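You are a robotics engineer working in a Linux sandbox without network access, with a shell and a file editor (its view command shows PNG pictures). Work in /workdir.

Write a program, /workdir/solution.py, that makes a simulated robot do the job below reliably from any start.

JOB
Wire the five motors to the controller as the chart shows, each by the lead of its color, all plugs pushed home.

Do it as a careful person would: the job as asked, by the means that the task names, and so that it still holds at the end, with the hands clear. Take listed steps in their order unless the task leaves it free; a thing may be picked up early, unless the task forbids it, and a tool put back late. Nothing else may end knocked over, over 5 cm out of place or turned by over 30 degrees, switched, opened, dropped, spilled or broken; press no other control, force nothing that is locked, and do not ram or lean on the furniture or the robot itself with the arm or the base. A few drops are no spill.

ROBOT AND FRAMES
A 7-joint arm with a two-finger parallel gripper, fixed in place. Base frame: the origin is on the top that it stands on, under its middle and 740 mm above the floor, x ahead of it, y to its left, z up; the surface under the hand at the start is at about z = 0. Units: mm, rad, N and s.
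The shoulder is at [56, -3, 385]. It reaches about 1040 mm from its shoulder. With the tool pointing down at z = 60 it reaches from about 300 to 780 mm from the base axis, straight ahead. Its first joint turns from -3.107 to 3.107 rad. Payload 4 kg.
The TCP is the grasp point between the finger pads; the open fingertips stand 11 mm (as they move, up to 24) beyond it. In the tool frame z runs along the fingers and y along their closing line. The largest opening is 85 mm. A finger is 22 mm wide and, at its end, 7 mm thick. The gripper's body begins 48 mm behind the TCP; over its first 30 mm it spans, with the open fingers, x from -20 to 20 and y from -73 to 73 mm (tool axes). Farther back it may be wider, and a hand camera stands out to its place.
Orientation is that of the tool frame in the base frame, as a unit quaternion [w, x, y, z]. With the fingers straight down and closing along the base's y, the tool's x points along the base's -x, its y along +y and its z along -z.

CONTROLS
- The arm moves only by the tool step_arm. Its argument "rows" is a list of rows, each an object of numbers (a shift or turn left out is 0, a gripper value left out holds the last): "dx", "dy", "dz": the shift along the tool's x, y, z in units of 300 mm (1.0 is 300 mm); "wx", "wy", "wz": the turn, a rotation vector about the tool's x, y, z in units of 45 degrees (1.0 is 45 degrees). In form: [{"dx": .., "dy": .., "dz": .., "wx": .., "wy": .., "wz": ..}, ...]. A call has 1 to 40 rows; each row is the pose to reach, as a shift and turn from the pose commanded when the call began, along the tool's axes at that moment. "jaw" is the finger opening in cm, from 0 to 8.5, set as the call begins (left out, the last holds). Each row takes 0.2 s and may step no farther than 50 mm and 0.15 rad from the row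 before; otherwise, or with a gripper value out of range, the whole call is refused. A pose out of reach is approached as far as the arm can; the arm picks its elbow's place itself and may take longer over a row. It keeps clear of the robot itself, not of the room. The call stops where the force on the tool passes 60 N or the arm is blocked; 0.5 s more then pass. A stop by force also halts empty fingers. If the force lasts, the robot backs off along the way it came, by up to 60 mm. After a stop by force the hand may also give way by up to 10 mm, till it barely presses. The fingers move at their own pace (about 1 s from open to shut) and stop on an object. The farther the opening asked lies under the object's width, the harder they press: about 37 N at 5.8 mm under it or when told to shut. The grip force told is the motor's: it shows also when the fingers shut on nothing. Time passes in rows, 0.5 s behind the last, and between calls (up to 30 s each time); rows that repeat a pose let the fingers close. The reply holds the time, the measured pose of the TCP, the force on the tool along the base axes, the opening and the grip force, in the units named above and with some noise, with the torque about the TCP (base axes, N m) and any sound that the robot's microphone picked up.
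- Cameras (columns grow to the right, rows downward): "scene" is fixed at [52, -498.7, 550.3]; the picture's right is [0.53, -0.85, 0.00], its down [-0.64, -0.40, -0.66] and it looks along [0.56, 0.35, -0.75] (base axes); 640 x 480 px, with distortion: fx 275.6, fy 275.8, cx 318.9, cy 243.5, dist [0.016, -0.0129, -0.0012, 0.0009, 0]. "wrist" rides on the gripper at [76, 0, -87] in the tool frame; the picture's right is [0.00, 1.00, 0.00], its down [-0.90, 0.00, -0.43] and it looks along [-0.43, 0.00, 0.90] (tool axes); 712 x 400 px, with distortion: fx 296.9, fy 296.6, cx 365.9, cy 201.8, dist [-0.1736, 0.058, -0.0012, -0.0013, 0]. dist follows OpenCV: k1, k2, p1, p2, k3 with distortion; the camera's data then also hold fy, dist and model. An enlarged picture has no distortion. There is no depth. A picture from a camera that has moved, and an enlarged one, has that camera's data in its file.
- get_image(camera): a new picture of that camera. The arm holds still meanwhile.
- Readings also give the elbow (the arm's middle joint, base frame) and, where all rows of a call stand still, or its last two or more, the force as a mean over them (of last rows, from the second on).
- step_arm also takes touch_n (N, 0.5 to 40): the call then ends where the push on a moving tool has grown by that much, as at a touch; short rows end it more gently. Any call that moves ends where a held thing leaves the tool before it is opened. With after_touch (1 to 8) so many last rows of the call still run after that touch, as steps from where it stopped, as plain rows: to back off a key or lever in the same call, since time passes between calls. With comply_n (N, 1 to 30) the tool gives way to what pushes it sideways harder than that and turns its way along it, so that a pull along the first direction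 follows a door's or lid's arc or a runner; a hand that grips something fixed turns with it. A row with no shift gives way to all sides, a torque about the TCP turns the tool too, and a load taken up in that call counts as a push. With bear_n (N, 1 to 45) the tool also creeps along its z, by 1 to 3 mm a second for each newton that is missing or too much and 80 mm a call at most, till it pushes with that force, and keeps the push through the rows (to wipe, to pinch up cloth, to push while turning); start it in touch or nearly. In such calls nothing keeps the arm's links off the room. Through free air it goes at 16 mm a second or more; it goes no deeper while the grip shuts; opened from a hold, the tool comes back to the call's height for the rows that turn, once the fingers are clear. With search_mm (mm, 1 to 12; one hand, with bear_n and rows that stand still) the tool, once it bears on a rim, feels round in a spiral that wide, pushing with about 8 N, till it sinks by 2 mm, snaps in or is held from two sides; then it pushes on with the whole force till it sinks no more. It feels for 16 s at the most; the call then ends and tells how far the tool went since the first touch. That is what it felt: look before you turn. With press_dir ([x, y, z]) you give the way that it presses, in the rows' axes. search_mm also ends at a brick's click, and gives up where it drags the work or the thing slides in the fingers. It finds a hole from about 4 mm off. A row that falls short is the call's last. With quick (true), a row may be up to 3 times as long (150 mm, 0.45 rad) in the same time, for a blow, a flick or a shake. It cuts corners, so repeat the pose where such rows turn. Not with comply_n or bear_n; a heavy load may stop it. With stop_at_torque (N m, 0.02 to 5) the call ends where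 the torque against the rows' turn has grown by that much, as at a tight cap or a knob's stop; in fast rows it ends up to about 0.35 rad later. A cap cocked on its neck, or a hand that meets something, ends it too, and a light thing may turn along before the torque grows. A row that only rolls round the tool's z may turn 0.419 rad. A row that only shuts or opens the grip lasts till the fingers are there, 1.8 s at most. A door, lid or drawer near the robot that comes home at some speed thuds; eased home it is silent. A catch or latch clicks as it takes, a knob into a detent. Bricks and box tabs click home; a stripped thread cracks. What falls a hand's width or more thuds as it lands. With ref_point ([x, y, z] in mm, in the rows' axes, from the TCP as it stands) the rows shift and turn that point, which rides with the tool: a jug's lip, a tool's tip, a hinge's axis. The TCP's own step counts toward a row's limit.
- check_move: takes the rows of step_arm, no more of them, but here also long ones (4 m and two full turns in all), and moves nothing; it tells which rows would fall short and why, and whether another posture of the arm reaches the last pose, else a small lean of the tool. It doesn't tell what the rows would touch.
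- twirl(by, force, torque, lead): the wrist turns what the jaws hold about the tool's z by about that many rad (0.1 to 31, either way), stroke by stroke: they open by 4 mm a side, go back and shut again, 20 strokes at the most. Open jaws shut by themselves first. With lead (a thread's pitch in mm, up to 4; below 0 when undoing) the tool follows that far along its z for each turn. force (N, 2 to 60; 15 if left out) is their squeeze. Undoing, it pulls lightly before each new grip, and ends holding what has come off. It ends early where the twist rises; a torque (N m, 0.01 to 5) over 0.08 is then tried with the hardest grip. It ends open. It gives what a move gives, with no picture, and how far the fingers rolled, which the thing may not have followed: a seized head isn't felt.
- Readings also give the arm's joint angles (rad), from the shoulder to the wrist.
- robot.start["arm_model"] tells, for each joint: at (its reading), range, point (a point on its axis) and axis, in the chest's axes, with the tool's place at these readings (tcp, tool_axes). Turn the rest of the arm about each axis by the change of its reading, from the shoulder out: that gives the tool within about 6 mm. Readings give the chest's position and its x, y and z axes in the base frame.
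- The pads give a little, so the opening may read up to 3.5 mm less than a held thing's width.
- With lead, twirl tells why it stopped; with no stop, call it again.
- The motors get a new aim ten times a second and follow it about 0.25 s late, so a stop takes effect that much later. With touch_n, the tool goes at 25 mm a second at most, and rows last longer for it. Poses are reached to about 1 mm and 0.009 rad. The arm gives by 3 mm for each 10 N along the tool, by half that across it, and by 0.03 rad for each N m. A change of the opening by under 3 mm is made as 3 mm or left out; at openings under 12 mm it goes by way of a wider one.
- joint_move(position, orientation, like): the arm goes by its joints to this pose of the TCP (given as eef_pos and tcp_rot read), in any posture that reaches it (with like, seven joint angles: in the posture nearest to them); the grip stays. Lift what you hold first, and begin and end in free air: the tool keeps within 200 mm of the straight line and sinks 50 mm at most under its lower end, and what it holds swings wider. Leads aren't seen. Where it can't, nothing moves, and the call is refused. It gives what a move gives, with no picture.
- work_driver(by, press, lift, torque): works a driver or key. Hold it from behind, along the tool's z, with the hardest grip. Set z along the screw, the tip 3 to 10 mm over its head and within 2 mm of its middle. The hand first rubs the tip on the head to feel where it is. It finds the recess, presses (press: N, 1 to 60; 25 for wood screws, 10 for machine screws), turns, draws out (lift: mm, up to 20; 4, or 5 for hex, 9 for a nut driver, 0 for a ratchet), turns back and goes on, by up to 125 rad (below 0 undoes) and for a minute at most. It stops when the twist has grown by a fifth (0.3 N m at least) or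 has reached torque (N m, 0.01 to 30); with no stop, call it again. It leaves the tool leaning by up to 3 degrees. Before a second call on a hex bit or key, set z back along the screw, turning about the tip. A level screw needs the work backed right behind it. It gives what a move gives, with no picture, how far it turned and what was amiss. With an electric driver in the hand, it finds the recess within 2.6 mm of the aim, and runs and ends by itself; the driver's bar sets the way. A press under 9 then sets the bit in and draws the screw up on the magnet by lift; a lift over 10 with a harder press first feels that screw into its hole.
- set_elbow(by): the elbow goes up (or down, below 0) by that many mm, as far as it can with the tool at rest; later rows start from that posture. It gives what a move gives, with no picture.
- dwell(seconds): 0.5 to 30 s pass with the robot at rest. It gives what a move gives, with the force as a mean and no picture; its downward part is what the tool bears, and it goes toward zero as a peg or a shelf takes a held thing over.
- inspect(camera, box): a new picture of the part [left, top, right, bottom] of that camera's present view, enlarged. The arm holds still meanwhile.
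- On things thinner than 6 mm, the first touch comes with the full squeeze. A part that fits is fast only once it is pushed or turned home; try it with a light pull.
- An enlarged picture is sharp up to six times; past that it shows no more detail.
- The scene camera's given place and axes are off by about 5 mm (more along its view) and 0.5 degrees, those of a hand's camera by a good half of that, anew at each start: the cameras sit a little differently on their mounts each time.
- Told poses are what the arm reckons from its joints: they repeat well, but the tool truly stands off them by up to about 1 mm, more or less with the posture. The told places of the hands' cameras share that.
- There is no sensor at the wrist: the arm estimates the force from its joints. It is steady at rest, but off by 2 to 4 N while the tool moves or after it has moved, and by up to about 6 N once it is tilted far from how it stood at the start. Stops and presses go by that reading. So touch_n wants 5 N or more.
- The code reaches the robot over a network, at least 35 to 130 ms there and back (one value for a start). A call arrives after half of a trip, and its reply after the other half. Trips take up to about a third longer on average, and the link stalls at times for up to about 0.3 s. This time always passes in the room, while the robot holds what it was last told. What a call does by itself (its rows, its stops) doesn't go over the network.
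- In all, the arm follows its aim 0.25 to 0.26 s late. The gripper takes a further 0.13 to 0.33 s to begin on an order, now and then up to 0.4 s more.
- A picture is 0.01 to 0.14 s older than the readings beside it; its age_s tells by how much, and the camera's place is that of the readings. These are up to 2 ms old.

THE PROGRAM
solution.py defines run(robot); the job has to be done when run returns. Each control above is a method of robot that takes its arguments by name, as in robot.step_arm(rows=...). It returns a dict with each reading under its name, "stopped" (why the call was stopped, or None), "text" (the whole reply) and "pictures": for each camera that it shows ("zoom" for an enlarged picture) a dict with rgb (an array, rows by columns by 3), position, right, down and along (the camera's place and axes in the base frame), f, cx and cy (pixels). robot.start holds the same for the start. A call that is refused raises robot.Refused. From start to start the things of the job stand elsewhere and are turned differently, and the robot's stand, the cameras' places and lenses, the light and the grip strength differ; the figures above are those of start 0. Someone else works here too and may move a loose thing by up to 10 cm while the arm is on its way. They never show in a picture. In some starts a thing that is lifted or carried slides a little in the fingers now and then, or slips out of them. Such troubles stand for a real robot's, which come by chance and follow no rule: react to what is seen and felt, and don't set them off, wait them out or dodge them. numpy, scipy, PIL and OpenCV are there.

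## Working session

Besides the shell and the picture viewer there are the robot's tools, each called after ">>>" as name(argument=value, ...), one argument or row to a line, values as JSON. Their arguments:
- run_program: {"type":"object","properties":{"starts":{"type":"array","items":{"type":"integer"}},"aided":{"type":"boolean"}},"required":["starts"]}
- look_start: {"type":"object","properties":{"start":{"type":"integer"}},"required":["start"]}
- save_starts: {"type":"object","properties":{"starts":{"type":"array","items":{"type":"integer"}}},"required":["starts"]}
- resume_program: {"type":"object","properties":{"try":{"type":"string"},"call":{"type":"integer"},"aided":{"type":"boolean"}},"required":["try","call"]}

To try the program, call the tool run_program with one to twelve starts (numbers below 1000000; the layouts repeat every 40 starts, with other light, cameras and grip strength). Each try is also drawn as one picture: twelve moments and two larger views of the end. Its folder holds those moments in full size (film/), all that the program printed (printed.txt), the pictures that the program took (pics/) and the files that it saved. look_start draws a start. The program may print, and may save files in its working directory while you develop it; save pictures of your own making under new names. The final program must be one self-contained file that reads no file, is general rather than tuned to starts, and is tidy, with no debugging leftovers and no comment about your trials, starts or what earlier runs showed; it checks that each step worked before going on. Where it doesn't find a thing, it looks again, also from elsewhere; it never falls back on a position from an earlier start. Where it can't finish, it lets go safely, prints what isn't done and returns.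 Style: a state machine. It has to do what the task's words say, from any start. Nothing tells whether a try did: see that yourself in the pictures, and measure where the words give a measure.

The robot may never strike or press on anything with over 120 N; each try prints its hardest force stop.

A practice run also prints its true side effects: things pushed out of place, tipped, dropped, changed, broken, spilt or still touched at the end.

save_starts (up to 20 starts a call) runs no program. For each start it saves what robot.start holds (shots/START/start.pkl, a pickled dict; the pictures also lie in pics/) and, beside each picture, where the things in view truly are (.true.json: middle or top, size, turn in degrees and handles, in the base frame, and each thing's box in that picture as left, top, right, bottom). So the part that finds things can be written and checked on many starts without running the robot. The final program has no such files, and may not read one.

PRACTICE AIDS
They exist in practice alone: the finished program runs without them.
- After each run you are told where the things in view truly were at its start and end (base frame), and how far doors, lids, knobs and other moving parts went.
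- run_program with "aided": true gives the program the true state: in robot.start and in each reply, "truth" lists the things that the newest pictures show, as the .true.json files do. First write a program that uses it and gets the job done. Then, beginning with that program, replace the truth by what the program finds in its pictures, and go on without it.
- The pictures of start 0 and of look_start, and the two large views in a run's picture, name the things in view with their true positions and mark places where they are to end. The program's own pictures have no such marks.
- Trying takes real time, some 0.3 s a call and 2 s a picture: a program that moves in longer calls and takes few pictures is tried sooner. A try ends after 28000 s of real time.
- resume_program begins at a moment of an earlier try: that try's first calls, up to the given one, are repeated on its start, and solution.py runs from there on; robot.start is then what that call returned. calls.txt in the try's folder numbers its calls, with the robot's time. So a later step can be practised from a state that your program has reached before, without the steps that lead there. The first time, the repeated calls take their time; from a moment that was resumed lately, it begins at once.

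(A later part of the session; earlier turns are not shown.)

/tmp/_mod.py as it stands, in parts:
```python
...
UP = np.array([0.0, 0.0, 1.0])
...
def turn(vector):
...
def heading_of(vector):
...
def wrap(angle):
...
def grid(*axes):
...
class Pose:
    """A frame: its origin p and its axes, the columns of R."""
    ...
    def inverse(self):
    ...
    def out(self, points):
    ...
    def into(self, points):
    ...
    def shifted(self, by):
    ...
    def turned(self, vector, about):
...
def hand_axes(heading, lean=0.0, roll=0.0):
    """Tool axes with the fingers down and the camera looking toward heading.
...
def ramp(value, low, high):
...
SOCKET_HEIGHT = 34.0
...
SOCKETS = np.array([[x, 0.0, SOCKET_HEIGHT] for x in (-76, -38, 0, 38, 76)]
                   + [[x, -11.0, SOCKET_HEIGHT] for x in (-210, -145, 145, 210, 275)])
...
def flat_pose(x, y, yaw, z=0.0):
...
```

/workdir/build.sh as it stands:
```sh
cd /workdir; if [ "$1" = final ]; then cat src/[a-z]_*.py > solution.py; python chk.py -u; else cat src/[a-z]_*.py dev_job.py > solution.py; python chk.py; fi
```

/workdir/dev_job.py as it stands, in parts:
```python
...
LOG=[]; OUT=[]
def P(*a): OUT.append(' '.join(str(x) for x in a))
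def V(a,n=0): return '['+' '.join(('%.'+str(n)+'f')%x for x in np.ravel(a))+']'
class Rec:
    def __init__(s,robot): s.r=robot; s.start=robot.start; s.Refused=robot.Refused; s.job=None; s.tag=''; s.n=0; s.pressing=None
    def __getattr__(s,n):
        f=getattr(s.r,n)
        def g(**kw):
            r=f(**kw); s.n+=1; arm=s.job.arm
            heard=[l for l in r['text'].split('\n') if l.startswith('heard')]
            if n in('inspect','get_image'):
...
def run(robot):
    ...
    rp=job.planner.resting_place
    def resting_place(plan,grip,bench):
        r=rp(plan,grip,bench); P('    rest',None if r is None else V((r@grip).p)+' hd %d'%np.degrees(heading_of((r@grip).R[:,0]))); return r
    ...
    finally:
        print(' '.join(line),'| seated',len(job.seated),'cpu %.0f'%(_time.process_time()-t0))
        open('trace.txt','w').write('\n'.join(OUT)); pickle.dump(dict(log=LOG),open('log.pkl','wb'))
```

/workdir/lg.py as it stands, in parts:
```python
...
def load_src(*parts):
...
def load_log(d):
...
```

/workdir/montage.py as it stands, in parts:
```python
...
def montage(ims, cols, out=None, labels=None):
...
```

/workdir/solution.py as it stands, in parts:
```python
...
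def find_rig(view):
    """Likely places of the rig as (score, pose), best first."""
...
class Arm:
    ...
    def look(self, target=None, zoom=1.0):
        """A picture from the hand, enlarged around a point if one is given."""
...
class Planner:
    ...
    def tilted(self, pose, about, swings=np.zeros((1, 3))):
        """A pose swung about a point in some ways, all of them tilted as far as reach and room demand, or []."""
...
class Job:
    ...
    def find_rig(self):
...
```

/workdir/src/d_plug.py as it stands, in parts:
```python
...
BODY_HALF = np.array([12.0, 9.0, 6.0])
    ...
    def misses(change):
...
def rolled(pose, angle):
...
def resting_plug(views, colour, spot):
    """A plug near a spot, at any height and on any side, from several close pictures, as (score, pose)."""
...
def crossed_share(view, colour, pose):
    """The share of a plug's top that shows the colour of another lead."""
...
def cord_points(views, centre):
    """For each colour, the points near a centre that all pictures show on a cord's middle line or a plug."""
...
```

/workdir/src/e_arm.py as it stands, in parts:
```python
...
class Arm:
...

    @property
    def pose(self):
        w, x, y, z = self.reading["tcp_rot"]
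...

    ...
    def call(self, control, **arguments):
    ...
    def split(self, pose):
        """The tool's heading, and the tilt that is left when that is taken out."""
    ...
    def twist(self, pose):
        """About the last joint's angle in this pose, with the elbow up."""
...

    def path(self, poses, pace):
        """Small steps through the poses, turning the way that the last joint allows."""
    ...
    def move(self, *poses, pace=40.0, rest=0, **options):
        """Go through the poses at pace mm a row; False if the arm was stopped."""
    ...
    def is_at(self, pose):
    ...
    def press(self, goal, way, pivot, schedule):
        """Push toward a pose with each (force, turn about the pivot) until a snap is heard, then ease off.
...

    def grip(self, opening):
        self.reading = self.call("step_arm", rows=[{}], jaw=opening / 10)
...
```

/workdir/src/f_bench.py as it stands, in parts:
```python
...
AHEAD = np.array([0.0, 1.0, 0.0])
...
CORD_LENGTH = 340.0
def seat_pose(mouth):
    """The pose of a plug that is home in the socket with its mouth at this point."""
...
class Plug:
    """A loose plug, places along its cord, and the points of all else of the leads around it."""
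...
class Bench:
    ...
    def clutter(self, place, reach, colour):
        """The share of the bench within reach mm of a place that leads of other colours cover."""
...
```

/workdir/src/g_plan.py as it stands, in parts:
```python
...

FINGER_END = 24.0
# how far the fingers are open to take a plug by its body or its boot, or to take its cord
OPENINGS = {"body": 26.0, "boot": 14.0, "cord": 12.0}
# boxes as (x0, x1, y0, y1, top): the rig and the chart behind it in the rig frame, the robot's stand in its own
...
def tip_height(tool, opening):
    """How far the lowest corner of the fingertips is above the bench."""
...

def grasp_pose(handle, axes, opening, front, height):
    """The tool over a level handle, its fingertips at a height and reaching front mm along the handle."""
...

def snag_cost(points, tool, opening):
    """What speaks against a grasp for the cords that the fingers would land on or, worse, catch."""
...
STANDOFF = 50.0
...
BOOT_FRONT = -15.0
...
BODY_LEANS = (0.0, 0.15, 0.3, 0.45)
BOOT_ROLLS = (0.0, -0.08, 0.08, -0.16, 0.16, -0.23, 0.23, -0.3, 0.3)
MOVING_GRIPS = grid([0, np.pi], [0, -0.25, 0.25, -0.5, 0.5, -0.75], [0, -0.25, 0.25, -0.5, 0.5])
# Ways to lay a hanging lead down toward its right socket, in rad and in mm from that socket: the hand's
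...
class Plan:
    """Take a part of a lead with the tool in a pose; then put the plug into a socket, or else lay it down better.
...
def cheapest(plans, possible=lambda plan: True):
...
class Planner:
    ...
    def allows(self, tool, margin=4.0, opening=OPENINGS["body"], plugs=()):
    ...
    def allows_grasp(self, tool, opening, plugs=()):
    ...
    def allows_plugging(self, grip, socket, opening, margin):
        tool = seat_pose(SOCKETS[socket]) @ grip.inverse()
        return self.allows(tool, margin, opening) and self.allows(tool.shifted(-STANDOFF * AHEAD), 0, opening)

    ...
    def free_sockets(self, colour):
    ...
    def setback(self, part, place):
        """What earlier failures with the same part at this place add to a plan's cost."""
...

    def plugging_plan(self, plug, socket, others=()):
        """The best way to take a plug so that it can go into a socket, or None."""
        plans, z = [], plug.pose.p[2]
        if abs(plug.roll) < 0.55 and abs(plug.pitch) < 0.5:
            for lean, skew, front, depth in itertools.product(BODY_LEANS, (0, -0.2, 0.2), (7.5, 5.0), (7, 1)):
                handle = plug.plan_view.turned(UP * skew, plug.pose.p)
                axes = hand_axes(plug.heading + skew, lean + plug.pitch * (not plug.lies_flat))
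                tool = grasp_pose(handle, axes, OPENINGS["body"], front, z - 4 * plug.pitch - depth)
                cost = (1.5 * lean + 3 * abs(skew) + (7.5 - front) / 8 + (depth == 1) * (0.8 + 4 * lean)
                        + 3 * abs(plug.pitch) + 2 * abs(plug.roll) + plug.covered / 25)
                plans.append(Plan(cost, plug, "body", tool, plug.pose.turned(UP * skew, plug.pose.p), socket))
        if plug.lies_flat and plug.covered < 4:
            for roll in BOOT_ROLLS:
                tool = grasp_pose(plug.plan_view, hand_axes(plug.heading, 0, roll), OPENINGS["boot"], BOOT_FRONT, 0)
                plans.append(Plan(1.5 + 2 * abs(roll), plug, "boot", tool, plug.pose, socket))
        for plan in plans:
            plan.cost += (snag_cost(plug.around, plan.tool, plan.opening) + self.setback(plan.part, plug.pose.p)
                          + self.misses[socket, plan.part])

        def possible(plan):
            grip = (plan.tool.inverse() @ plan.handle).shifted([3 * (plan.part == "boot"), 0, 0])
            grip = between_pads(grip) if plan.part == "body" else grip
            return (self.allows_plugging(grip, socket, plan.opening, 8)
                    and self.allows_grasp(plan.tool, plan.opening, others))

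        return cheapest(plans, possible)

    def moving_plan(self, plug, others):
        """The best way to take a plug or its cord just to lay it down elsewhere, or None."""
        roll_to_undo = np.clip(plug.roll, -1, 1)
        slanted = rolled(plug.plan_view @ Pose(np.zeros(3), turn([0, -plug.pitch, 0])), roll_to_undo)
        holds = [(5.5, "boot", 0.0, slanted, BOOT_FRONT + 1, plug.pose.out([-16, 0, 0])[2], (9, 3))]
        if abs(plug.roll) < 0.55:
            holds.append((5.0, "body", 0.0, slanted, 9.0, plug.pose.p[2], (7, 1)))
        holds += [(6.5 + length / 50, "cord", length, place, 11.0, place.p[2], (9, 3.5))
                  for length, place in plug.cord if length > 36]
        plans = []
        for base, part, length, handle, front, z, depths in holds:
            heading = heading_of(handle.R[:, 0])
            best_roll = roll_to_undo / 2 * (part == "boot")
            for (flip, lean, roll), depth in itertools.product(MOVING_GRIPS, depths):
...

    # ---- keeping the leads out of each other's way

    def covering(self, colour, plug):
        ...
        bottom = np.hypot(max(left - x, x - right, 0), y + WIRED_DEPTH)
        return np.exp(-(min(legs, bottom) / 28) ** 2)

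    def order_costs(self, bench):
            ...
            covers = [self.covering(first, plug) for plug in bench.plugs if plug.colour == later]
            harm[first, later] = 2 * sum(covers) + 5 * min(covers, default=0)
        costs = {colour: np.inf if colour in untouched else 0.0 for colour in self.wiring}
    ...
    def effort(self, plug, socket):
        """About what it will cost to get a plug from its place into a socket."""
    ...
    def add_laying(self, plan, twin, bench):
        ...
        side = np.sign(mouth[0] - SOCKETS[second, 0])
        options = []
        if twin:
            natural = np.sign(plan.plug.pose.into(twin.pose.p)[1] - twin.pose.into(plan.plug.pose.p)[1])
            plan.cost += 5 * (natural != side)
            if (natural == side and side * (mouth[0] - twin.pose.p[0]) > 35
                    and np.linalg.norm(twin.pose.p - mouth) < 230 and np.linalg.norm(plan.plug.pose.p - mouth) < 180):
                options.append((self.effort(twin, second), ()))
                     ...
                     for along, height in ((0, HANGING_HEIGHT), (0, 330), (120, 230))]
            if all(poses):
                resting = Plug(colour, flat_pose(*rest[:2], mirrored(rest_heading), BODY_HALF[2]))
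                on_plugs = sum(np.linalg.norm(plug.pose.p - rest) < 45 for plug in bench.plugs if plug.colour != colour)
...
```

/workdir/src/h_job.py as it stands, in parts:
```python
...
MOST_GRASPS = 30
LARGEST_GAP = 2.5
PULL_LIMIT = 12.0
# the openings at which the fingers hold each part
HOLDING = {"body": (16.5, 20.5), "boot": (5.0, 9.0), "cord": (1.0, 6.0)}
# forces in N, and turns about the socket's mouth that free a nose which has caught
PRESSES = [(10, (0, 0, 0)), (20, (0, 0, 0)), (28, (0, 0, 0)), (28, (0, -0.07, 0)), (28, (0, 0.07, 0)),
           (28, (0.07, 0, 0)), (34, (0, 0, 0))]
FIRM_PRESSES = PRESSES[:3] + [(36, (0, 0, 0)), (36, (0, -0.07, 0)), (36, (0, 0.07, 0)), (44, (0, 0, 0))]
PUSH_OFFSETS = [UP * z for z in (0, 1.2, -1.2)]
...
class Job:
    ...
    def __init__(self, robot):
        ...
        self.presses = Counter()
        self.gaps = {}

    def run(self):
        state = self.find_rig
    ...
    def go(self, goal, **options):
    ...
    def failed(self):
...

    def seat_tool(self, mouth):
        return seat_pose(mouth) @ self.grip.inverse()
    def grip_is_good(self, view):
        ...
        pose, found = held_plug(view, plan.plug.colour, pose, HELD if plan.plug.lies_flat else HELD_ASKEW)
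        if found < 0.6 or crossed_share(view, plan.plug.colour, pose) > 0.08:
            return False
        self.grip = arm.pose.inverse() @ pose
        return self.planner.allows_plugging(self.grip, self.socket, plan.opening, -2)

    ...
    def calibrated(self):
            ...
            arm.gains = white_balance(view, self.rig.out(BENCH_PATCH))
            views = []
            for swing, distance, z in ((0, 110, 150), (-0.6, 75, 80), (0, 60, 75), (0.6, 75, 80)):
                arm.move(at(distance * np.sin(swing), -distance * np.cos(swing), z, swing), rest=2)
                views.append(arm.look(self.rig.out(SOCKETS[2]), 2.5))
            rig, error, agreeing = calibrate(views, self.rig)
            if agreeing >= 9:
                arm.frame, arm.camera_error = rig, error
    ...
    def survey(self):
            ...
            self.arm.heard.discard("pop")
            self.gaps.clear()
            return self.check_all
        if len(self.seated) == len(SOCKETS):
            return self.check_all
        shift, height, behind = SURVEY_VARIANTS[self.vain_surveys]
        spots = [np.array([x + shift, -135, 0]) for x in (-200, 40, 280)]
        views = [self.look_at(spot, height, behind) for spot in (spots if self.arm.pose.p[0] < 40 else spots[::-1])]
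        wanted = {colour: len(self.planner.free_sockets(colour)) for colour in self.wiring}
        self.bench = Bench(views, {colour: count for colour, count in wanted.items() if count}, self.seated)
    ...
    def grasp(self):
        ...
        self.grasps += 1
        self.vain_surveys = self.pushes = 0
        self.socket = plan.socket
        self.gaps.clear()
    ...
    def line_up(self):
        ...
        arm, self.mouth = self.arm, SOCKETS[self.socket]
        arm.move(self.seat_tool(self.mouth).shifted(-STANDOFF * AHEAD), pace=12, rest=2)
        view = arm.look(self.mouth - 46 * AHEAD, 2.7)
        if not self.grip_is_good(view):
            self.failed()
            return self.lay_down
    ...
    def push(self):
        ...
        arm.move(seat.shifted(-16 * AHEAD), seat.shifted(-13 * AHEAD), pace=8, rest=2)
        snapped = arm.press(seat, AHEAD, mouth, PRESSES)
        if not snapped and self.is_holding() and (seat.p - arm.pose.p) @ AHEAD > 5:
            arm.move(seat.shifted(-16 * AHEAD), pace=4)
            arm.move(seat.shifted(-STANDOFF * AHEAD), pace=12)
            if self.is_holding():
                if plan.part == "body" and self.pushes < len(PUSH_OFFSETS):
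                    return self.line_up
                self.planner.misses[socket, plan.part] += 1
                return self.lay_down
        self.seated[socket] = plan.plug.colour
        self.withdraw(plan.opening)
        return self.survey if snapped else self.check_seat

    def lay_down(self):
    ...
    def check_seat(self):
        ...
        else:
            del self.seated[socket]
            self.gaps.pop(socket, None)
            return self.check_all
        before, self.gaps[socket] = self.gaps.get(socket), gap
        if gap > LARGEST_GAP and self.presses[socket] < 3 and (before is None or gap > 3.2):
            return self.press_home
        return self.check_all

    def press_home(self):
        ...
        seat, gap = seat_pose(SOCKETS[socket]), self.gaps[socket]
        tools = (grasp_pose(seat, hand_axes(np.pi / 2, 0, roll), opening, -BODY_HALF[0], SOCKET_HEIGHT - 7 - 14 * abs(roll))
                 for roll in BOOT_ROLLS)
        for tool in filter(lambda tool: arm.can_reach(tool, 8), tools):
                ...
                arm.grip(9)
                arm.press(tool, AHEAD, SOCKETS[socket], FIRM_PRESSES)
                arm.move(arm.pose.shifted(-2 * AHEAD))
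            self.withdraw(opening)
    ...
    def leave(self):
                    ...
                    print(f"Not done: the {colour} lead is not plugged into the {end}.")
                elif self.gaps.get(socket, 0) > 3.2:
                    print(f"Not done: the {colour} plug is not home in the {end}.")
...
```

```bash
cd /workdir && mkdir -p old/src_018 && cp src/*.py dev_job.py old/src_018/ && python - <<'E'
def sub(f,a,b):
    s=open(f).read(); assert s.count(a)==1,(f,a,s.count(a)); open(f,'w').write(s.replace(a,b))
e='src/e_arm.py'; g='src/g_plan.py'; h='src/h_job.py'; f='src/f_bench.py'
sub(e,'''    def path(self, poses, pace):''','''    def turns_directly(self, start, goal):
        """Whether the last joint lets the tool turn the short way between two poses, which spares a cord a twist."""
        swing = wrap(self.split(goal)[0] - self.split(start)[0]) - wrap(self.bearing(goal) - self.bearing(start))
        return abs(self.twist(start) + swing) < np.pi

    def path(self, poses, pace):''')
sub(e,'''    def grip(self, opening):''','''    def is_contorted(self):
        """Whether the shoulder has flipped over or the elbow has swung far out to one side."""
        bearing = self.bearing(self.pose) + heading_of(self.frame.R[:, 0])
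        return abs(wrap(self.reading["joint angles"][0] - bearing)) > 1.0

    def straighten(self):
        """Take the plain posture, elbow up, for the present pose."""
        bearing = wrap(self.bearing(self.pose) + heading_of(self.frame.R[:, 0]))
        like = [float(angle) for angle in (bearing, 0.5, 0, 1.3, 0, 1.3, self.twist(self.pose))]
        self.reading = self.call("joint_move", position=self.reading["eef_pos"], orientation=self.reading["tcp_rot"],
                                 like=like)

    def grip(self, opening):''')
s=open(g).read()
a=s.index('def grasp_pose'); b=s.index('def snag_cost')
s=s[:a]+'''def grasp_pose(handle, axes, opening, front, depth):
    """The tool with these axes in a handle's frame, its pads reaching front mm along it and depth mm below it.

    Where the bench is in the way they reach less deep."""
    corners = PAD_CORNERS @ axes.T
    down = axes[:, 2] * [0, 1, 1] / -axes[2, 2]
    tool = handle @ Pose(down * (depth + corners[:, 2].min()) + [front - corners[:, 0].max(), 0, 0], axes)
    way = handle.R @ down
    return tool.shifted(way * max(0, -tip_height(tool, opening)) / way[2])


def bite(handle, tool):
    """How far the closed pads reach below a handle's middle."""
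    return -handle.into(tool.out(PAD_CORNERS))[:, 2].min()


'''+s[b:]
s=s.replace('''FINGER_END = 24.0
''','''FINGER_END = 24.0
PAD_CORNERS = grid([-11, 11], [0], [FINGER_END - 13, FINGER_END])
''')
a=s.index('    def plugging_plan'); b=s.index('    # ---- keeping the leads')
s=s[:a]+'''    def plugging_plan(self, plug, socket, others=()):
        """The best way to take a plug so that it can go into a socket, or None."""
        plans = []
        for roll, lean, skew, front, depth in itertools.product(
                plug.body_rolls, BODY_LEANS, (0, -0.2, 0.2), (7.5, 5.0), (7, 2)):
            frame = plug.frame(roll).turned(UP * skew, plug.pose.p)
            tool = grasp_pose(frame, hand_axes(0, lean), OPENINGS["body"], front, depth)
            cost = (1.5 * lean + 3 * abs(skew) + (7.5 - front) / 8 + ramp(bite(frame, tool), 4, 1) * (1 + 4 * lean)
                    + 2 * abs(plug.pitch) + abs(roll) + 4 * abs(plug.roll - roll) + plug.covered / 25)
            if bite(frame, tool) > 0.5:
                plans.append(Plan(cost, plug, "body", tool, frame, socket))
        if plug.lies_flat and plug.covered < 4:
            for roll in BOOT_ROLLS:
                tool = grasp_pose(plug.plan_view, hand_axes(0, 0, roll), OPENINGS["boot"], BOOT_FRONT, 9)
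                plans.append(Plan(1.5 + 2 * abs(roll), plug, "boot", tool, plug.pose, socket))
        for plan in plans:
            plan.cost += (snag_cost(plug.around, plan.tool, plan.opening) + self.setback(plan.part, plug.pose.p)
                          + self.misses[socket, plan.part])

        def possible(plan):
            grip = (plan.tool.inverse() @ plan.handle).shifted([3 * (plan.part == "boot"), 0, 0])
            return (self.allows_plugging(grip, socket, plan.opening, 8)
                    and self.allows_grasp(plan.tool, plan.opening, others))

        return cheapest(plans, possible)

    def moving_plan(self, plug, others):
        """The best way to take a plug or its cord just to lay it down elsewhere, or None."""
        # each hold: its cost, the part, its length from the plug, a frame to grasp in, the pads' front, the handle
        roll_to_undo = np.clip(plug.roll, -1, 1)
        holds = [(5.0 + 4 * abs(plug.roll - roll), "body", 0.0, plug.frame(roll), 9.0, plug.frame(roll))
                 for roll in plug.body_rolls]
        holds += [(5.5 + 3 * abs(roll - roll_to_undo / 2), "boot", 0.0, plug.frame(roll), BOOT_FRONT + 1,
                   plug.frame(roll_to_undo)) for roll in {0, roll_to_undo / 2}]
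        holds += [(6.5 + length / 50, "cord", length, place, 11.0, place) for length, place in plug.cord if length > 36]
        plans = []
        for base, part, length, frame, front, handle in holds:
            for (flip, lean, roll), depth in itertools.product(MOVING_GRIPS, (9, 3.5)):
                tool = grasp_pose(frame, hand_axes(flip, lean, roll), OPENINGS[part], front, depth)
                cost = (base + abs(lean) + 4 * abs(roll) + max(0, 2 - bite(frame, tool)) + self.setback(part, handle.p)
                        + (depth < 5) * (0.8 + 3 * abs(lean)) + snag_cost(plug.around, tool, OPENINGS[part]))
                plans.append(Plan(cost, plug, part, tool, handle, None, length))
        return cheapest(plans, lambda plan: self.allows_grasp(plan.tool, plan.opening, others))

'''+s[b:]
s=s.replace('[0, -0.25, 0.25, -0.5, 0.5, -0.75], [0, -0.25, 0.25, -0.5, 0.5])','[0, -0.25, 0.25, -0.5, 0.5, -0.75], [0, -0.25, 0.25])')
s=s.replace('''        tool = seat_pose(SOCKETS[socket]) @ grip.inverse()
        return self.allows(tool, margin''','''        """A margin below zero forgives that much of reach and room."""
        tool = (seat_pose(SOCKETS[socket]) @ grip.inverse()).shifted(min(margin, 0) * AHEAD)
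        return self.allows(tool, margin''')
s=s.replace('''        return np.exp(-(min(legs, bottom) / 28) ** 2)''','''        return max(np.exp(-(min(legs, bottom) / 28) ** 2), 0.15 * (left < x < right))''')
s=s.replace('2 * sum(covers) + 5 * min(covers, default=0)','3 * sum(covers) + 10 * min(covers, default=0)')
s=s.replace('''            if all(poses):
                resting''','''            if all(poses) and all(self.arm.turns_directly(pose, seated) for pose, in poses):
                resting''')
s=s.replace('''        options = []
        if twin:''','''        seated = seat_pose(SOCKETS[plan.socket]) @ plan.handle.inverse() @ plan.tool
        options = []
        if twin:''')
s=s.replace('''            if (natural == side and side * (mouth[0] - twin.pose.p[0]) > 35
''','''            if (natural == side and side * (mouth[0] - twin.pose.p[0]) > 35 and self.arm.turns_directly(plan.tool, seated)
''')
a=s.index('    def resting_place')
s=s[:a]+'''    def cord_strain(self, plan, plug):
        """What speaks against a pose for a plug whose cord comes from a socket; inf if it would be too short.

        A plug that didn't lie flat wants its cord drawn out, so that loops and twists can leave it."""
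        for socket in set(self.wiring[plan.plug.colour]) & set(self.seated):
            anchor = seat_pose(SOCKETS[socket])
            x, y, _ = plug.p - anchor.out([-21, 0, 0])
            natural = -np.pi / 2 + 1.8 * np.arctan2(x, -y)
            bends = np.linalg.norm(anchor.out([-56, 0, 0]) - plug.out([-56 - max(plan.length - 45, 0), 0, 0]))
            slack = CORD_LENGTH - 85 - plan.length - bends
            twisted = plan.plug.seen_close and abs(plan.plug.roll) > 0.4
            if slack < 0 or bends < 70:
                return np.inf
            return abs(wrap(heading_of(plug.R[:, 0]) - natural)) + twisted * slack / 25
        return abs(heading_of(plug.R[:, 0] * [1, 1, 0] @ turn(UP * np.pi / 2))) / 2

    def resting_place(self, plan, grip, bench):
        """The tool's pose for laying down what it holds (grip, in the tool frame), clear and within easy reach."""
        colour, held = plan.plug.colour, self.arm.pose @ grip
        free = self.free_sockets(colour)
        others = [other for other in bench.plugs if other is not plan.plug]
        places = []
        for x, y, swing in grid(range(-280, 340, 15), range(-175, -69, 15), np.linspace(-1.65, 1.65, 7)):
            plug = flat_pose(x, y, np.pi / 2 + swing, BODY_HALF[2])
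            if plug.out([-30 - plan.length, 0, 0])[1] > -215:
                reach = np.linalg.norm((plug.p - self.arm.shoulder)[:2])
                moved = np.linalg.norm((plug.p - plan.plug.pose.p)[:2])
                places.append((max(0, abs(reach - 490) - 150) / 25 + np.linalg.norm(plug.p - held.p) / 200
                               + np.linalg.norm(SOCKETS[free] - plug.p, axis=1).min() / 200
                               + self.cord_strain(plan, plug) + 3 * (moved < 30 and plan.socket is None)
                               + sum(self.setback(part, plug.p) for part in ("body", "boot")), plug))
        best = (np.inf, None)
        for cost, plug in sorted(places, key=lambda place: place[0]):
            if cost >= best[0]:
                break
            cost += 25 * bench.clutter(plug.out([-10, 0, 0]), 42, colour)
            cost += 3 * sum(np.linalg.norm(other.pose.p - plug.p) < 45 for other in others)
            tool = (plug @ Pose([-plan.length, 0, -4 * (plan.part == "cord")], np.eye(3))) @ grip.inverse()
            tool = tool.shifted(UP * max(0, -tip_height(tool, plan.opening)))
            cost += 6 * (not self.arm.turns_directly(self.arm.pose, tool))
            if cost < best[0] and self.allows_grasp(tool, plan.opening, others):
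                cost += min(self.effort(Plug(colour, plug), socket) for socket in free)
                best = min(best, (cost, tool), key=lambda item: item[0])
        return best[1]
'''
s=s.replace("return abs(heading_of(plug.R[:, 0] * [1, 1, 0] @ turn(UP * np.pi / 2))) / 2","return abs(wrap(heading_of(plug.R[:, 0]) - np.pi / 2)) / 2")
open(g,'w').write(s)
sub(f,'''    @property
    def lies_flat(self):''','''    def frame(self, roll):
        """The plug's frame, but with this roll about its length."""
        return rolled(self.pose, roll - self.roll)

    @property
    def body_rolls(self):
        """The rolls of a hand that can take the body by its flanks, which the pads then square."""
        rolls = {np.sign(self.roll) * max(abs(self.roll) - short, 0) for short in (0.05, 0.18, 0.3)}
        return [roll for roll in sorted(rolls) if abs(roll) < 0.8 and abs(self.pitch) < 0.6]

    @property
    def lies_flat(self):''')
sub(h,'''HOLDING = {"body": (16.5, 20.5), "boot": (5.0, 9.0), "cord": (1.0, 6.0)}''','''HOLDING = {"body": (16.5, 22.5), "boot": (5.0, 9.0), "cord": (1.0, 6.0)}
SQUARELY_HELD = 18.6''')
sub(h,'''LARGEST_GAP = 2.5
''','''# how far a plug may seem to stand out, by whether it was heard to snap in
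LARGEST_GAP = {True: 4.0, False: 2.5}
''')
sub(h,'''        self.gaps = {}
''','''        self.gaps = {}
        self.snapped = set()
''')
sub(h,'''        if found < 0.6 or crossed_share(view, plan.plug.colour, pose) > 0.08:''','''        if found < 0.6 or arm.opening > SQUARELY_HELD or crossed_share(view, plan.plug.colour, pose) > 0.08:''')
sub(h,"socket, plan.opening, -2)","socket, plan.opening, -3)")
sub(h,'''            self.gaps.clear()
            return self.check_all
        if len''','''            self.gaps.clear()
            self.snapped.clear()
            return self.check_all
        if len''')
sub(h,'''        views = [self.look_at(spot, height, behind) for spot in (spots if self.arm.pose.p[0] < 40 else spots[::-1])]
''','''        views = []
        for spot in spots if self.arm.pose.p[0] < 40 else spots[::-1]:
            views.append(self.look_at(spot, height, behind))
            if len(views) == 2 and self.arm.is_contorted() and self.go(Pose([40, -200, 400], hand_axes(np.pi / 2))):
                self.arm.straighten()
''')
sub(h,'''        if not self.grip_is_good(view):
            self.failed()''','''        if not (arrived and self.grip_is_good(view)):
            self.failed()''')
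sub(h,'''        arm.move(self.seat_tool(self.mouth).shifted(-STANDOFF * AHEAD), pace=12, rest=2)
''','''        standoff = self.seat_tool(self.mouth).shifted(-STANDOFF * AHEAD)
        arrived = arm.move(standoff, pace=12, rest=2) and arm.is_at(standoff)
''')
sub(h,'''        snapped = arm.press(seat, AHEAD, mouth, PRESSES)
        if not snapped and self.is_holding() and (seat.p - arm.pose.p) @ AHEAD > 5:
            arm.move(seat.shifted(-16 * AHEAD), pace=4)
            arm.move(seat.shifted(-STANDOFF * AHEAD), pace=12)
            if self.is_holding():
                if plan.part == "body" and self.pushes < len(PUSH_OFFSETS):
                    return self.line_up
                self.planner.misses[socket, plan.part] += 1
                return self.lay_down
        self.seated[socket] = plan.plug.colour
        self.withdraw(plan.opening)
        return self.survey if snapped else self.check_seat
''','''        if arm.press(seat, AHEAD, mouth, PRESSES):
            self.snapped.add(socket)
        elif self.is_holding():
            # a plug that seems nearly in is only tried with a light pull
            pull = 8 if (seat.p - arm.pose.p) @ AHEAD < 5 else 30
            if arm.move(seat.shifted(-18 * AHEAD), pace=3, touch_n=pull) and self.is_holding():
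                if plan.part == "body" and self.pushes < len(PUSH_OFFSETS):
                    return self.line_up
                arm.move(seat.shifted(-STANDOFF * AHEAD), pace=12)
                self.planner.misses[socket, plan.part] += 1
                return self.lay_down
        self.seated[socket] = plan.plug.colour
        self.withdraw(plan.opening)
        return self.survey if socket in self.snapped else self.check_seat
''')
sub(h,'''            del self.seated[socket]
''','''            del self.seated[socket]
            self.snapped.discard(socket)
''')
sub(h,'''        before, self.gaps[socket] = self.gaps.get(socket), gap
        if gap > LARGEST_GAP and self.presses[socket] < 3 and (before is None or gap > 3.2):
            return self.press_home
        return self.check_all
''','''        self.gaps[socket] = gap
        return self.press_home if self.stands_out(socket) and self.presses[socket] < 2 else self.check_all
''')
sub(h,'''    def seat_tool(self''','''    def stands_out(self, socket):
        return self.gaps.get(socket, 0) > LARGEST_GAP[socket in self.snapped]

    def seat_tool(self''')
sub(h,"elif self.gaps.get(socket, 0) > 3.2:","elif self.stands_out(socket):")
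sub(h,'''        tools = (grasp_pose(seat, hand_axes(np.pi / 2, 0, roll), opening, -BODY_HALF[0], SOCKET_HEIGHT - 7 - 14 * abs(roll))
                 for roll in BOOT_ROLLS)''','''        tools = (grasp_pose(seat, hand_axes(0, 0, roll), opening, -BODY_HALF[0], 7) for roll in BOOT_ROLLS)''')
sub(h,'''                arm.press(tool, AHEAD, SOCKETS[socket], FIRM_PRESSES)
''','''                if arm.press(tool, AHEAD, SOCKETS[socket], FIRM_PRESSES):
                    self.snapped.add(socket)
''')
sub(h,'''        self.vain_surveys = self.pushes = 0
''','''        self.vain_surveys = self.pushes = self.held_opening = 0
''')
d='dev_job.py'
sub(d,'''            heard=[l for''','''            if 'elbow' in r:
                s.low=min(s.low,r['elbow'][2]); s.J.append(np.r_[s.n,r['joint angles'],r['elbow'],r['eef_pos']])
                for l in r['text'].split('\\n'):
                    if l.startswith('out of reach'): P('    #%d SHORT'%s.n,l[49:150])
            if n in('joint_move','set_elbow'): P('    JOINT',V(arm.reading['joint angles'],2),'->',V(r['joint angles'],2)); s.jm+=1
            heard=[l for''')
sub(d,"s.pressing=None\n","s.pressing=None; s.low=999; s.J=[]; s.jm=0\n")
sub(d,"'cpu %.0f'%(_time.process_time()-t0))","'cpu %.0f'%(_time.process_time()-t0),'elbow %.0f'%rec.low,'J'*rec.jm)")
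sub(d,"dict(log=LOG)","dict(log=LOG,J=np.array(rec.J))")
E
sh build.sh; cat > t_p.py <<'E'
from vw import *
import time
G=load_src('a','b','c','d','e','f','g','h'); globals().update({k:v for k,v in G.items() if k[0]!='_'})
class R: pass
def job_at(run,i):
    e=load_log(run_dir(run))['log'][i]; r=R(); r.start=pickle.load(open('shots/0/start.pkl','rb')); job=Job(r); arm=job.arm
    arm.frame=Pose(*e['frame']); arm.shoulder_in_base=arm.frame.out(e['shoulder']); job.seated.update(e['seated']); job.wiring.update({c:(k,5+k) for k,c in enumerate(("red","green","blue","yellow","orange"))})
    return job
def show(p): 
    if not p: return print(None)
    print('cost %.1f'%p.cost,p.part,'%.0f'%p.length,p.socket,'lean/roll',np.degrees(np.arcsin([-p.tool.R[2,0],p.tool.R[2,1]])).round(),'tip %.1f'%tip_height(p.tool,p.opening),'bite %.1f'%bite(p.handle,p.tool),(p.tool.inverse()@p.handle).p.round(1))
if __name__=='__main__':
  for run,i,free in [('018_start7',52,2),('018_start7',66,2),('018_start7',72,2),('018_start7',78,2),('018_start2',129,4),('018_start2',135,4),('018_start2',141,4),('018_start2',147,4),('018_start5',81,2),('018_start5',117,2),('018_start8',33,0),('018_start2',9,1)]:
    job=job_at(run,i); L=load_log(run_dir(run))['log']; vs=[view_of(G,L[k]) for k in (i,i+1,i+2)]; c=L[i]['colour']
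    f,pose=resting_plug(vs,c,L[i]['spot']); plug=Plug(c,pose,cord_points(vs,pose.p),True); t=time.time()
    print(run,i,pose.p.round(),np.degrees([plug.pitch,plug.roll]).round(),'cord',len(plug.cord)); show(job.planner.plugging_plan(plug,free)); show(job.planner.moving_plan(plug,[])); print('   %.1fs'%(time.time()-t))
E
python t_p.py
```

```text
ok 1641 lines
018_start7 52 [  0. -58.  12.] [-10. -43.] cord 11
cost 2.0 body 0 2 lean/roll [ -3. -32.] tip 0.0 bite 3.7 [-3.7 -0.  22.4]
cost 5.5 body 0 None lean/roll [  1. -40.] tip 0.0 bite 2.4 [-1.5  0.  24.7]
   0.1s
018_start7 66 [ -8. -87.  14.] [ 19. -58.] cord 4
None
cost 6.4 boot 0 None lean/roll [ -7. -27.] tip -0.0 bite 1.4 [-28.   -0.   12.9]
   0.0s
018_start7 72 [   6. -131.   14.] [ 16. -53.] cord 3
None
cost 5.8 boot 0 None lean/roll [  3. -26.] tip 0.0 bite 2.1 [-27.1   0.   17.5]
   0.1s
018_start7 78 [  34. -128.   11.] [  6. -41.] cord 4
cost 2.9 body 0 2 lean/roll [  6. -23.] tip 0.0 bite 1.8 [-6.   0.  22.2]
cost 5.5 boot 0 None lean/roll [  6. -20.] tip 0.0 bite 2.8 [-25.   0.  21.]
   0.1s
018_start2 129 [  93. -119.   13.] [-11. -46.] cord 9
cost 5.8 body 0 4 lean/roll [ -4. -28.] tip 2.8 bite 2.0 [-3.4  0.  24.2]
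cost 5.5 boot 0 None lean/roll [-11. -23.] tip 1.9 bite 8.3 [-25.   0.  15.]
   0.2s
018_start2 135 [ 79. -86.  13.] [-22.  33.] cord 10
cost 2.6 body 0 4 lean/roll [ 2. 21.] tip 4.8 bite 7.0 [-3.1  0.  23.1]
cost 5.8 boot 0 None lean/roll [-8. 15.] tip 11.7 bite 8.6 [-25.4  -0.   24. ]
   0.2s
018_start2 141 [108. -74.  13.] [-16.  74.] cord 10
None
cost 7.1 boot 0 None lean/roll [-16.   0.] tip 8.5 bite 4.9 [-25.   0.  15.]
   0.1s
018_start2 147 [127. -99.  19.] [ 2. 86.] cord 10
None
cost 8.1 cord 40 None lean/roll [-29.   0.] tip 8.2 bite 9.0 [-2.5 -0.  18.4]
   0.1s
018_start5 81 [ 18. -37.   6.] [0. 1.] cord 5
None
cost 12.3 cord 82 None lean/roll [-41.  14.] tip -0.0 bite 2.5 [-5.5 -0.  25.6]
   0.2s
018_start5 117 [ 18. -38.  12.] [ -3. -62.] cord 0
None
None
   0.1s
018_start8 33 [ -3. -81.  14.] [-19.  24.] cord 13
cost 1.6 body 0 0 lean/roll [-11.  20.] tip 1.7 bite 7.0 [-4.1  0.  19.2]
cost 5.2 body 0 None lean/roll [-19.  20.] tip 0.0 bite 5.1 [-2.   0.  18.9]
   0.2s
018_start2 9 [-81. -95.   6.] [ 0. -3.] cord 9
cost 0.4 body 0 1 lean/roll [9. 0.] tip -0.0 bite 6.4 [-4.1 -0.  19.8]
cost 5.2 body 0 None lean/roll [0. 0.] tip 0.0 bite 6.4 [-2.  -0.  17.6]
   0.1s
```

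```bash
cd /workdir && cat > x8.py <<'E'
def run(robot):
    rec=Rec(robot); job=Job(rec); rec.job=job; arm=job.arm; P('x'); rec.tag='rig'
    if not job.find_rig(): return print('no rig')
    def view_from(eye,target,lean):
        axes=hand_axes(np.pi/2,lean)
        for pose in job.planner.tilted(Pose(eye-axes@arm.mount.p,axes),np.array(target,float)): job.go(pose)
    rec.tag='labels'; view_from([30,-215,330],[30,30,90],0.6)
    for x in (-178,0,210): arm.look(np.array([x,30,90.]),3.0)
    rec.tag='chart'; view_from([30,-130,400],[30,220,130],0.75)
    arm.look(); arm.look(np.array([30,220,130.]),1.6)
    print(V(arm.pose.p),V(arm.shoulder)); pickle.dump(dict(log=LOG),open('log.pkl','wb'))
E
python - <<'E'
import glob
src=''.join(open(f).read() for f in sorted(glob.glob('/workdir/src/[a-z]_*.py')))
open('/workdir/solution.py','w').write(src+open('/workdir/dev_job.py').read()+open('/workdir/x8.py').read())
E
```

```text
(no output)
```

>>> run_program(
  starts=[1,3,8,12,18,24],
)

```text
start 1: the program ran to its end; ended at 21 s after 20 calls; force stops 0; side effects: none; picture: runs/020_start1/film.png
truly, at the start (base frame, mm): red motor lead middle [450.0, 37.0, 4.0]; red plug middle [522.0, -23.0, 6.0], turned -148.0 degrees; red plug middle [471.0, -55.0, 6.0], turned -148.0 degrees; green motor lead middle [746.0, 65.0, 3.0]; green plug middle [740.0, -27.0, 6.0], turned 146.0 degrees; green plug middle [690.0, 7.0, 6.0], turned 146.0 degrees; blue motor lead middle [365.0, 43.0, 4.0]; blue plug middle [356.0, -52.0, 7.0], turned 156.0 degrees; blue plug middle [301.0, -26.0, 6.0], turned 156.0 degrees; yellow motor lead middle [793.0, 141.0, 0.0]; yellow plug middle [830.0, 54.0, 6.0], turned -175.0 degrees; yellow plug middle [770.0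, 50.0, 6.0], turned -175.0 degrees; orange motor lead middle [622.0, -2.0, 3.0]; orange plug middle [677.0, -82.0, 6.0], turned -170.0 degrees; orange plug middle [618.0, -93.0, 6.0], turned -170.0 degrees
truly, at the end (base frame, mm): red motor lead middle [450.0, 37.0, 4.0]; red plug middle [522.0, -23.0, 6.0], turned -148.0 degrees; red plug middle [471.0, -55.0, 6.0], turned -148.0 degrees; green motor lead middle [746.0, 65.0, 3.0]; green plug middle [740.0, -27.0, 6.0], turned 146.0 degrees; green plug middle [690.0, 7.0, 6.0], turned 146.0 degrees; blue motor lead middle [365.0, 43.0, 4.0]; blue plug middle [356.0, -52.0, 7.0], turned 156.0 degrees; blue plug middle [301.0, -26.0, 6.0], turned 156.0 degrees; yellow motor lead middle [793.0, 141.0, 0.0]; yellow plug middle [830.0, 54.0, 6.0], turned -175.0 degrees; yellow plug middle [770.0, 50.0, 6.0], turned -175.0 degrees; orange motor lead middle [622.0, -2.0, 3.0]; orange plug middle [677.0, -82.0, 6.0], turned -170.0 degrees; orange plug middle [618.0, -93.0, 6.0], turned -170.0 degrees; wiring chart middle [709.0, -371.0, 133.0], turned -173.0 degrees
[29 -13 388] [569 -116 385]

start 3: the program ran to its end; ended at 21 s after 20 calls; force stops 0; side effects: none; picture: runs/020_start3/film.png
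truly, at the start (base frame, mm): red motor lead middle [341.0, -521.0, 4.0]; red plug middle [435.0, -485.0, 6.0], turned -87.0 degrees; red plug middle [426.0, -558.0, 6.0], turned -92.0 degrees; green motor lead middle [192.0, -334.0, 3.0]; green plug middle [210.0, -242.0, 6.0], turned -30.0 degrees; green plug middle [262.0, -272.0, 6.0], turned -30.0 degrees; blue motor lead middle [486.0, -715.0, 3.0]; blue plug middle [465.0, -624.0, 6.0], turned -6.0 degrees; blue plug middle [525.0, -630.0, 6.0], turned -6.0 degrees; yellow motor lead middle [-31.0, -262.0, 3.0]; yellow plug middle [33.0, -194.0, 6.0], turned -62.0 degrees; yellow plug middle [61.0, -247.0, 6.0], turned -62.0 degrees; orange motor lead middle [315.0, -524.0, 3.0]; orange plug middle [297.0, -436.0, 6.0], turned -8.0 degrees; orange plug middle [356.0, -436.0, 6.0], turned -8.0 degrees
truly, at the end (base frame, mm): blue motor lead middle [486.0, -715.0, 3.0]; yellow motor lead middle [-31.0, -262.0, 3.0]; yellow plug middle [33.0, -194.0, 6.0], turned -62.0 degrees; wiring chart middle [473.0, -77.0, 133.0], turned -37.0 degrees
[31 -15 387] [-427 26 385]

start 8: the program ran to its end; ended at 26 s after 21 calls; force stops 0; side effects: none; picture: runs/020_start8/film.png
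truly, at the start (base frame, mm): red motor lead middle [645.0, 434.0, 3.0]; red plug middle [552.0, 447.0, 6.0], turned 63.0 degrees; red plug middle [579.0, 501.0, 6.0], turned 63.0 degrees; green motor lead middle [432.0, 129.0, 4.0]; green plug middle [359.0, 192.0, 6.0], turned 32.0 degrees; green plug middle [417.0, 221.0, 6.0], turned 28.0 degrees; blue motor lead middle [759.0, 419.0, 3.0]; blue plug middle [700.0, 492.0, 6.0], turned 20.0 degrees; blue plug middle [756.0, 513.0, 6.0], turned 20.0 degrees; yellow motor lead middle [345.0, 111.0, 3.0]; yellow plug middle [252.0, 125.0, 6.0], turned 63.0 degrees; yellow plug middle [280.0, 178.0, 6.0], turned 63.0 degrees; orange motor lead middle [548.0, 257.0, 3.0]; orange plug middle [468.0, 306.0, 6.0], turned 40.0 degrees; orange plug middle [514.0, 344.0, 6.0], turned 40.0 degrees; wiring chart middle [155.0, 508.0, 133.0], turned 55.0 degrees
truly, at the end (base frame, mm): red motor lead middle [645.0, 434.0, 3.0]; red plug middle [552.0, 447.0, 6.0], turned 63.0 degrees; red plug middle [579.0, 501.0, 6.0], turned 63.0 degrees; green motor lead middle [432.0, 129.0, 4.0]; green plug middle [359.0, 192.0, 6.0], turned 32.0 degrees; green plug middle [417.0, 221.0, 6.0], turned 28.0 degrees; blue motor lead middle [759.0, 419.0, 3.0]; blue plug middle [700.0, 492.0, 6.0], turned 20.0 degrees; blue plug middle [756.0, 513.0, 6.0], turned 20.0 degrees; yellow motor lead middle [345.0, 111.0, 3.0]; yellow plug middle [252.0, 125.0, 6.0], turned 63.0 degrees; yellow plug middle [280.0, 178.0, 6.0], turned 63.0 degrees; orange motor lead middle [548.0, 257.0, 3.0]; orange plug middle [468.0, 306.0, 6.0], turned 40.0 degrees; orange plug middle [514.0, 344.0, 6.0], turned 40.0 degrees; wiring chart middle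 [155.0, 508.0, 133.0], turned 55.0 degrees
[30 -16 388] [-479 -9 385]

start 12: the program ran to its end; ended at 27 s after 21 calls; force stops 0; side effects: none; picture: runs/020_start12/film.png
truly, at the start (base frame, mm): red motor lead middle [782.0, -230.0, 3.0]; red plug middle [765.0, -138.0, 6.0], turned -8.0 degrees; red plug middle [824.0, -146.0, 6.0], turned -8.0 degrees; green motor lead middle [460.0, -317.0, 2.0]; green plug middle [446.0, -225.0, 6.0], turned -10.0 degrees; green plug middle [505.0, -235.0, 6.0], turned -10.0 degrees; blue motor lead middle [866.0, -352.0, -2.0]; blue plug middle [852.0, -260.0, 6.0], turned -10.0 degrees; blue plug middle [911.0, -270.0, 6.0], turned -10.0 degrees; yellow motor lead middle [301.0, -200.0, 3.0]; yellow plug middle [240.0, -128.0, 6.0], turned 21.0 degrees; yellow plug middle [296.0, -106.0, 6.0], turned 21.0 degrees; orange motor lead middle [632.0, -202.0, 3.0]; orange plug middle [658.0, -111.0, 6.0], turned -35.0 degrees; orange plug middle [707.0, -146.0, 6.0], turned -35.0 degrees; wiring chart middle [731.0, 164.0, 133.0], turned -3.0 degrees
truly, at the end (base frame, mm): red motor lead middle [782.0, -230.0, 3.0]; red plug middle [765.0, -138.0, 6.0], turned -8.0 degrees; red plug middle [824.0, -146.0, 6.0], turned -8.0 degrees; green motor lead middle [460.0, -317.0, 2.0]; green plug middle [446.0, -225.0, 6.0], turned -10.0 degrees; green plug middle [505.0, -235.0, 6.0], turned -10.0 degrees; blue motor lead middle [866.0, -352.0, -2.0]; blue plug middle [852.0, -260.0, 6.0], turned -10.0 degrees; blue plug middle [911.0, -270.0, 6.0], turned -10.0 degrees; yellow motor lead middle [301.0, -200.0, 3.0]; yellow plug middle [240.0, -128.0, 6.0], turned 21.0 degrees; yellow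 plug middle [296.0, -106.0, 6.0], turned 21.0 degrees; orange motor lead middle [632.0, -202.0, 3.0]; orange plug middle [658.0, -111.0, 6.0], turned -35.0 degrees; orange plug middle [707.0, -146.0, 6.0], turned -35.0 degrees; wiring chart middle [731.0, 164.0, 133.0], turned -3.0 degrees
[30 -13 388] [-509 89 385]

start 18: the program ran to its end; ended at 27 s after 21 calls; force stops 0; side effects: none; picture: runs/020_start18/film.png
truly, at the start (base frame, mm): red motor lead middle [409.0, 204.0, 3.0]; red plug middle [467.0, 130.0, 6.0], turned -160.0 degrees; red plug middle [410.0, 110.0, 6.0], turned -160.0 degrees; green motor lead middle [635.0, 188.0, 3.0]; green plug middle [675.0, 103.0, 6.0], turned -174.0 degrees; green plug middle [615.0, 96.0, 6.0], turned -174.0 degrees; blue motor lead middle [208.0, 177.0, 3.0]; blue plug middle [223.0, 85.0, 6.0], turned 171.0 degrees; blue plug middle [164.0, 94.0, 6.0], turned 171.0 degrees; yellow motor lead middle [854.0, 148.0, 3.0]; yellow plug middle [929.0, 92.0, 6.0], turned -146.0 degrees; yellow plug middle [879.0, 58.0, 6.0], turned -146.0 degrees; orange motor lead middle [520.0, 154.0, 3.0]; orange plug middle [546.0, 69.0, 6.0], turned -171.0 degrees; orange plug middle [487.0, 59.0, 6.0], turned -171.0 degrees; wiring chart middle [559.0, -165.0, 133.0], turned 175.0 degrees
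truly, at the end (base frame, mm): red motor lead middle [409.0, 204.0, 3.0]; red plug middle [467.0, 130.0, 6.0], turned -160.0 degrees; red plug middle [410.0, 110.0, 6.0], turned -160.0 degrees; green motor lead middle [635.0, 188.0, 3.0]; green plug middle [675.0, 103.0, 6.0], turned -174.0 degrees; green plug middle [615.0, 96.0, 6.0], turned -174.0 degrees; blue motor lead middle [208.0, 177.0, 3.0]; blue plug middle [223.0, 85.0, 6.0], turned 171.0 degrees; blue plug middle [164.0, 94.0, 6.0], turned 171.0 degrees; yellow motor lead middle [854.0, 148.0, 3.0]; yellow plug middle [929.0, 92.0, 6.0], turned -146.0 degrees; yellow plug middle [879.0, 58.0, 6.0], turned -146.0 degrees; orange motor lead middle [520.0, 154.0, 3.0]; orange plug middle [546.0, 69.0, 6.0], turned -171.0 degrees; orange plug middle [487.0, 59.0, 6.0], turned -171.0 degrees; wiring chart middle [559.0, -165.0, 133.0], turned 175.0 degrees
[29 -15 388] [520 36 385]

start 24: the program ran to its end; ended at 21 s after 20 calls; force stops 0; side effects: none; picture: runs/020_start24/film.png
truly, at the start (base frame, mm): red motor lead middle [652.0, -210.0, 3.0]; red plug middle [578.0, -152.0, 6.0], turned 34.0 degrees; red plug middle [628.0, -119.0, 6.0], turned 34.0 degrees; green motor lead middle [400.0, -221.0, 5.0]; green plug middle [344.0, -157.0, 6.0], turned 23.0 degrees; green plug middle [381.0, -126.0, 6.0], turned 28.0 degrees; blue motor lead middle [861.0, -153.0, 3.0]; blue plug middle [806.0, -76.0, 6.0], turned 17.0 degrees; blue plug middle [864.0, -59.0, 6.0], turned 17.0 degrees; yellow motor lead middle [209.0, -202.0, 3.0]; yellow plug middle [147.0, -132.0, 6.0], turned 23.0 degrees; yellow plug middle [202.0, -108.0, 6.0], turned 23.0 degrees;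 orange motor lead middle [437.0, -209.0, 3.0]; orange plug middle [453.0, -104.0, 6.0], turned -26.0 degrees; orange plug middle [513.0, -159.0, 6.0], turned -32.0 degrees
truly, at the end (base frame, mm): red motor lead middle [652.0, -210.0, 3.0]; red plug middle [578.0, -152.0, 6.0], turned 34.0 degrees; red plug middle [628.0, -119.0, 6.0], turned 34.0 degrees; green motor lead middle [400.0, -221.0, 5.0]; green plug middle [344.0, -157.0, 6.0], turned 23.0 degrees; green plug middle [381.0, -126.0, 6.0], turned 28.0 degrees; blue motor lead middle [861.0, -153.0, 3.0]; blue plug middle [806.0, -76.0, 6.0], turned 17.0 degrees; blue plug middle [864.0, -59.0, 6.0], turned 17.0 degrees; yellow motor lead middle [209.0, -202.0, 3.0]; yellow plug middle [147.0, -132.0, 6.0], turned 23.0 degrees; yellow plug middle [202.0, -108.0, 6.0], turned 23.0 degrees; orange motor lead middle [437.0, -209.0, 3.0]; orange plug middle [453.0, -104.0, 6.0], turned -26.0 degrees; orange plug middle [513.0, -159.0, 6.0], turned -32.0 degrees; wiring chart middle [534.0, 216.0, 133.0], turned -18.0 degrees
[29 -14 389] [-410 33 385]
```

```bash
cd /workdir && python - <<'E'
from vw import *
ims=[]
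for r,ks in (('020_start3',(-5,-4,-3,-2)),('020_start12',(-2,)),('020_start24',(-1,))):
    L=load_log(r)['log']
    for k in ks: ims.append(cv2.resize(L[k]['pic']['rgb'][::-1,::-1,::-1],(534,300),interpolation=cv2.INTER_AREA))
montage(ims,3,'v/w.png',['']*6)
E
```

```text
(no output)
```

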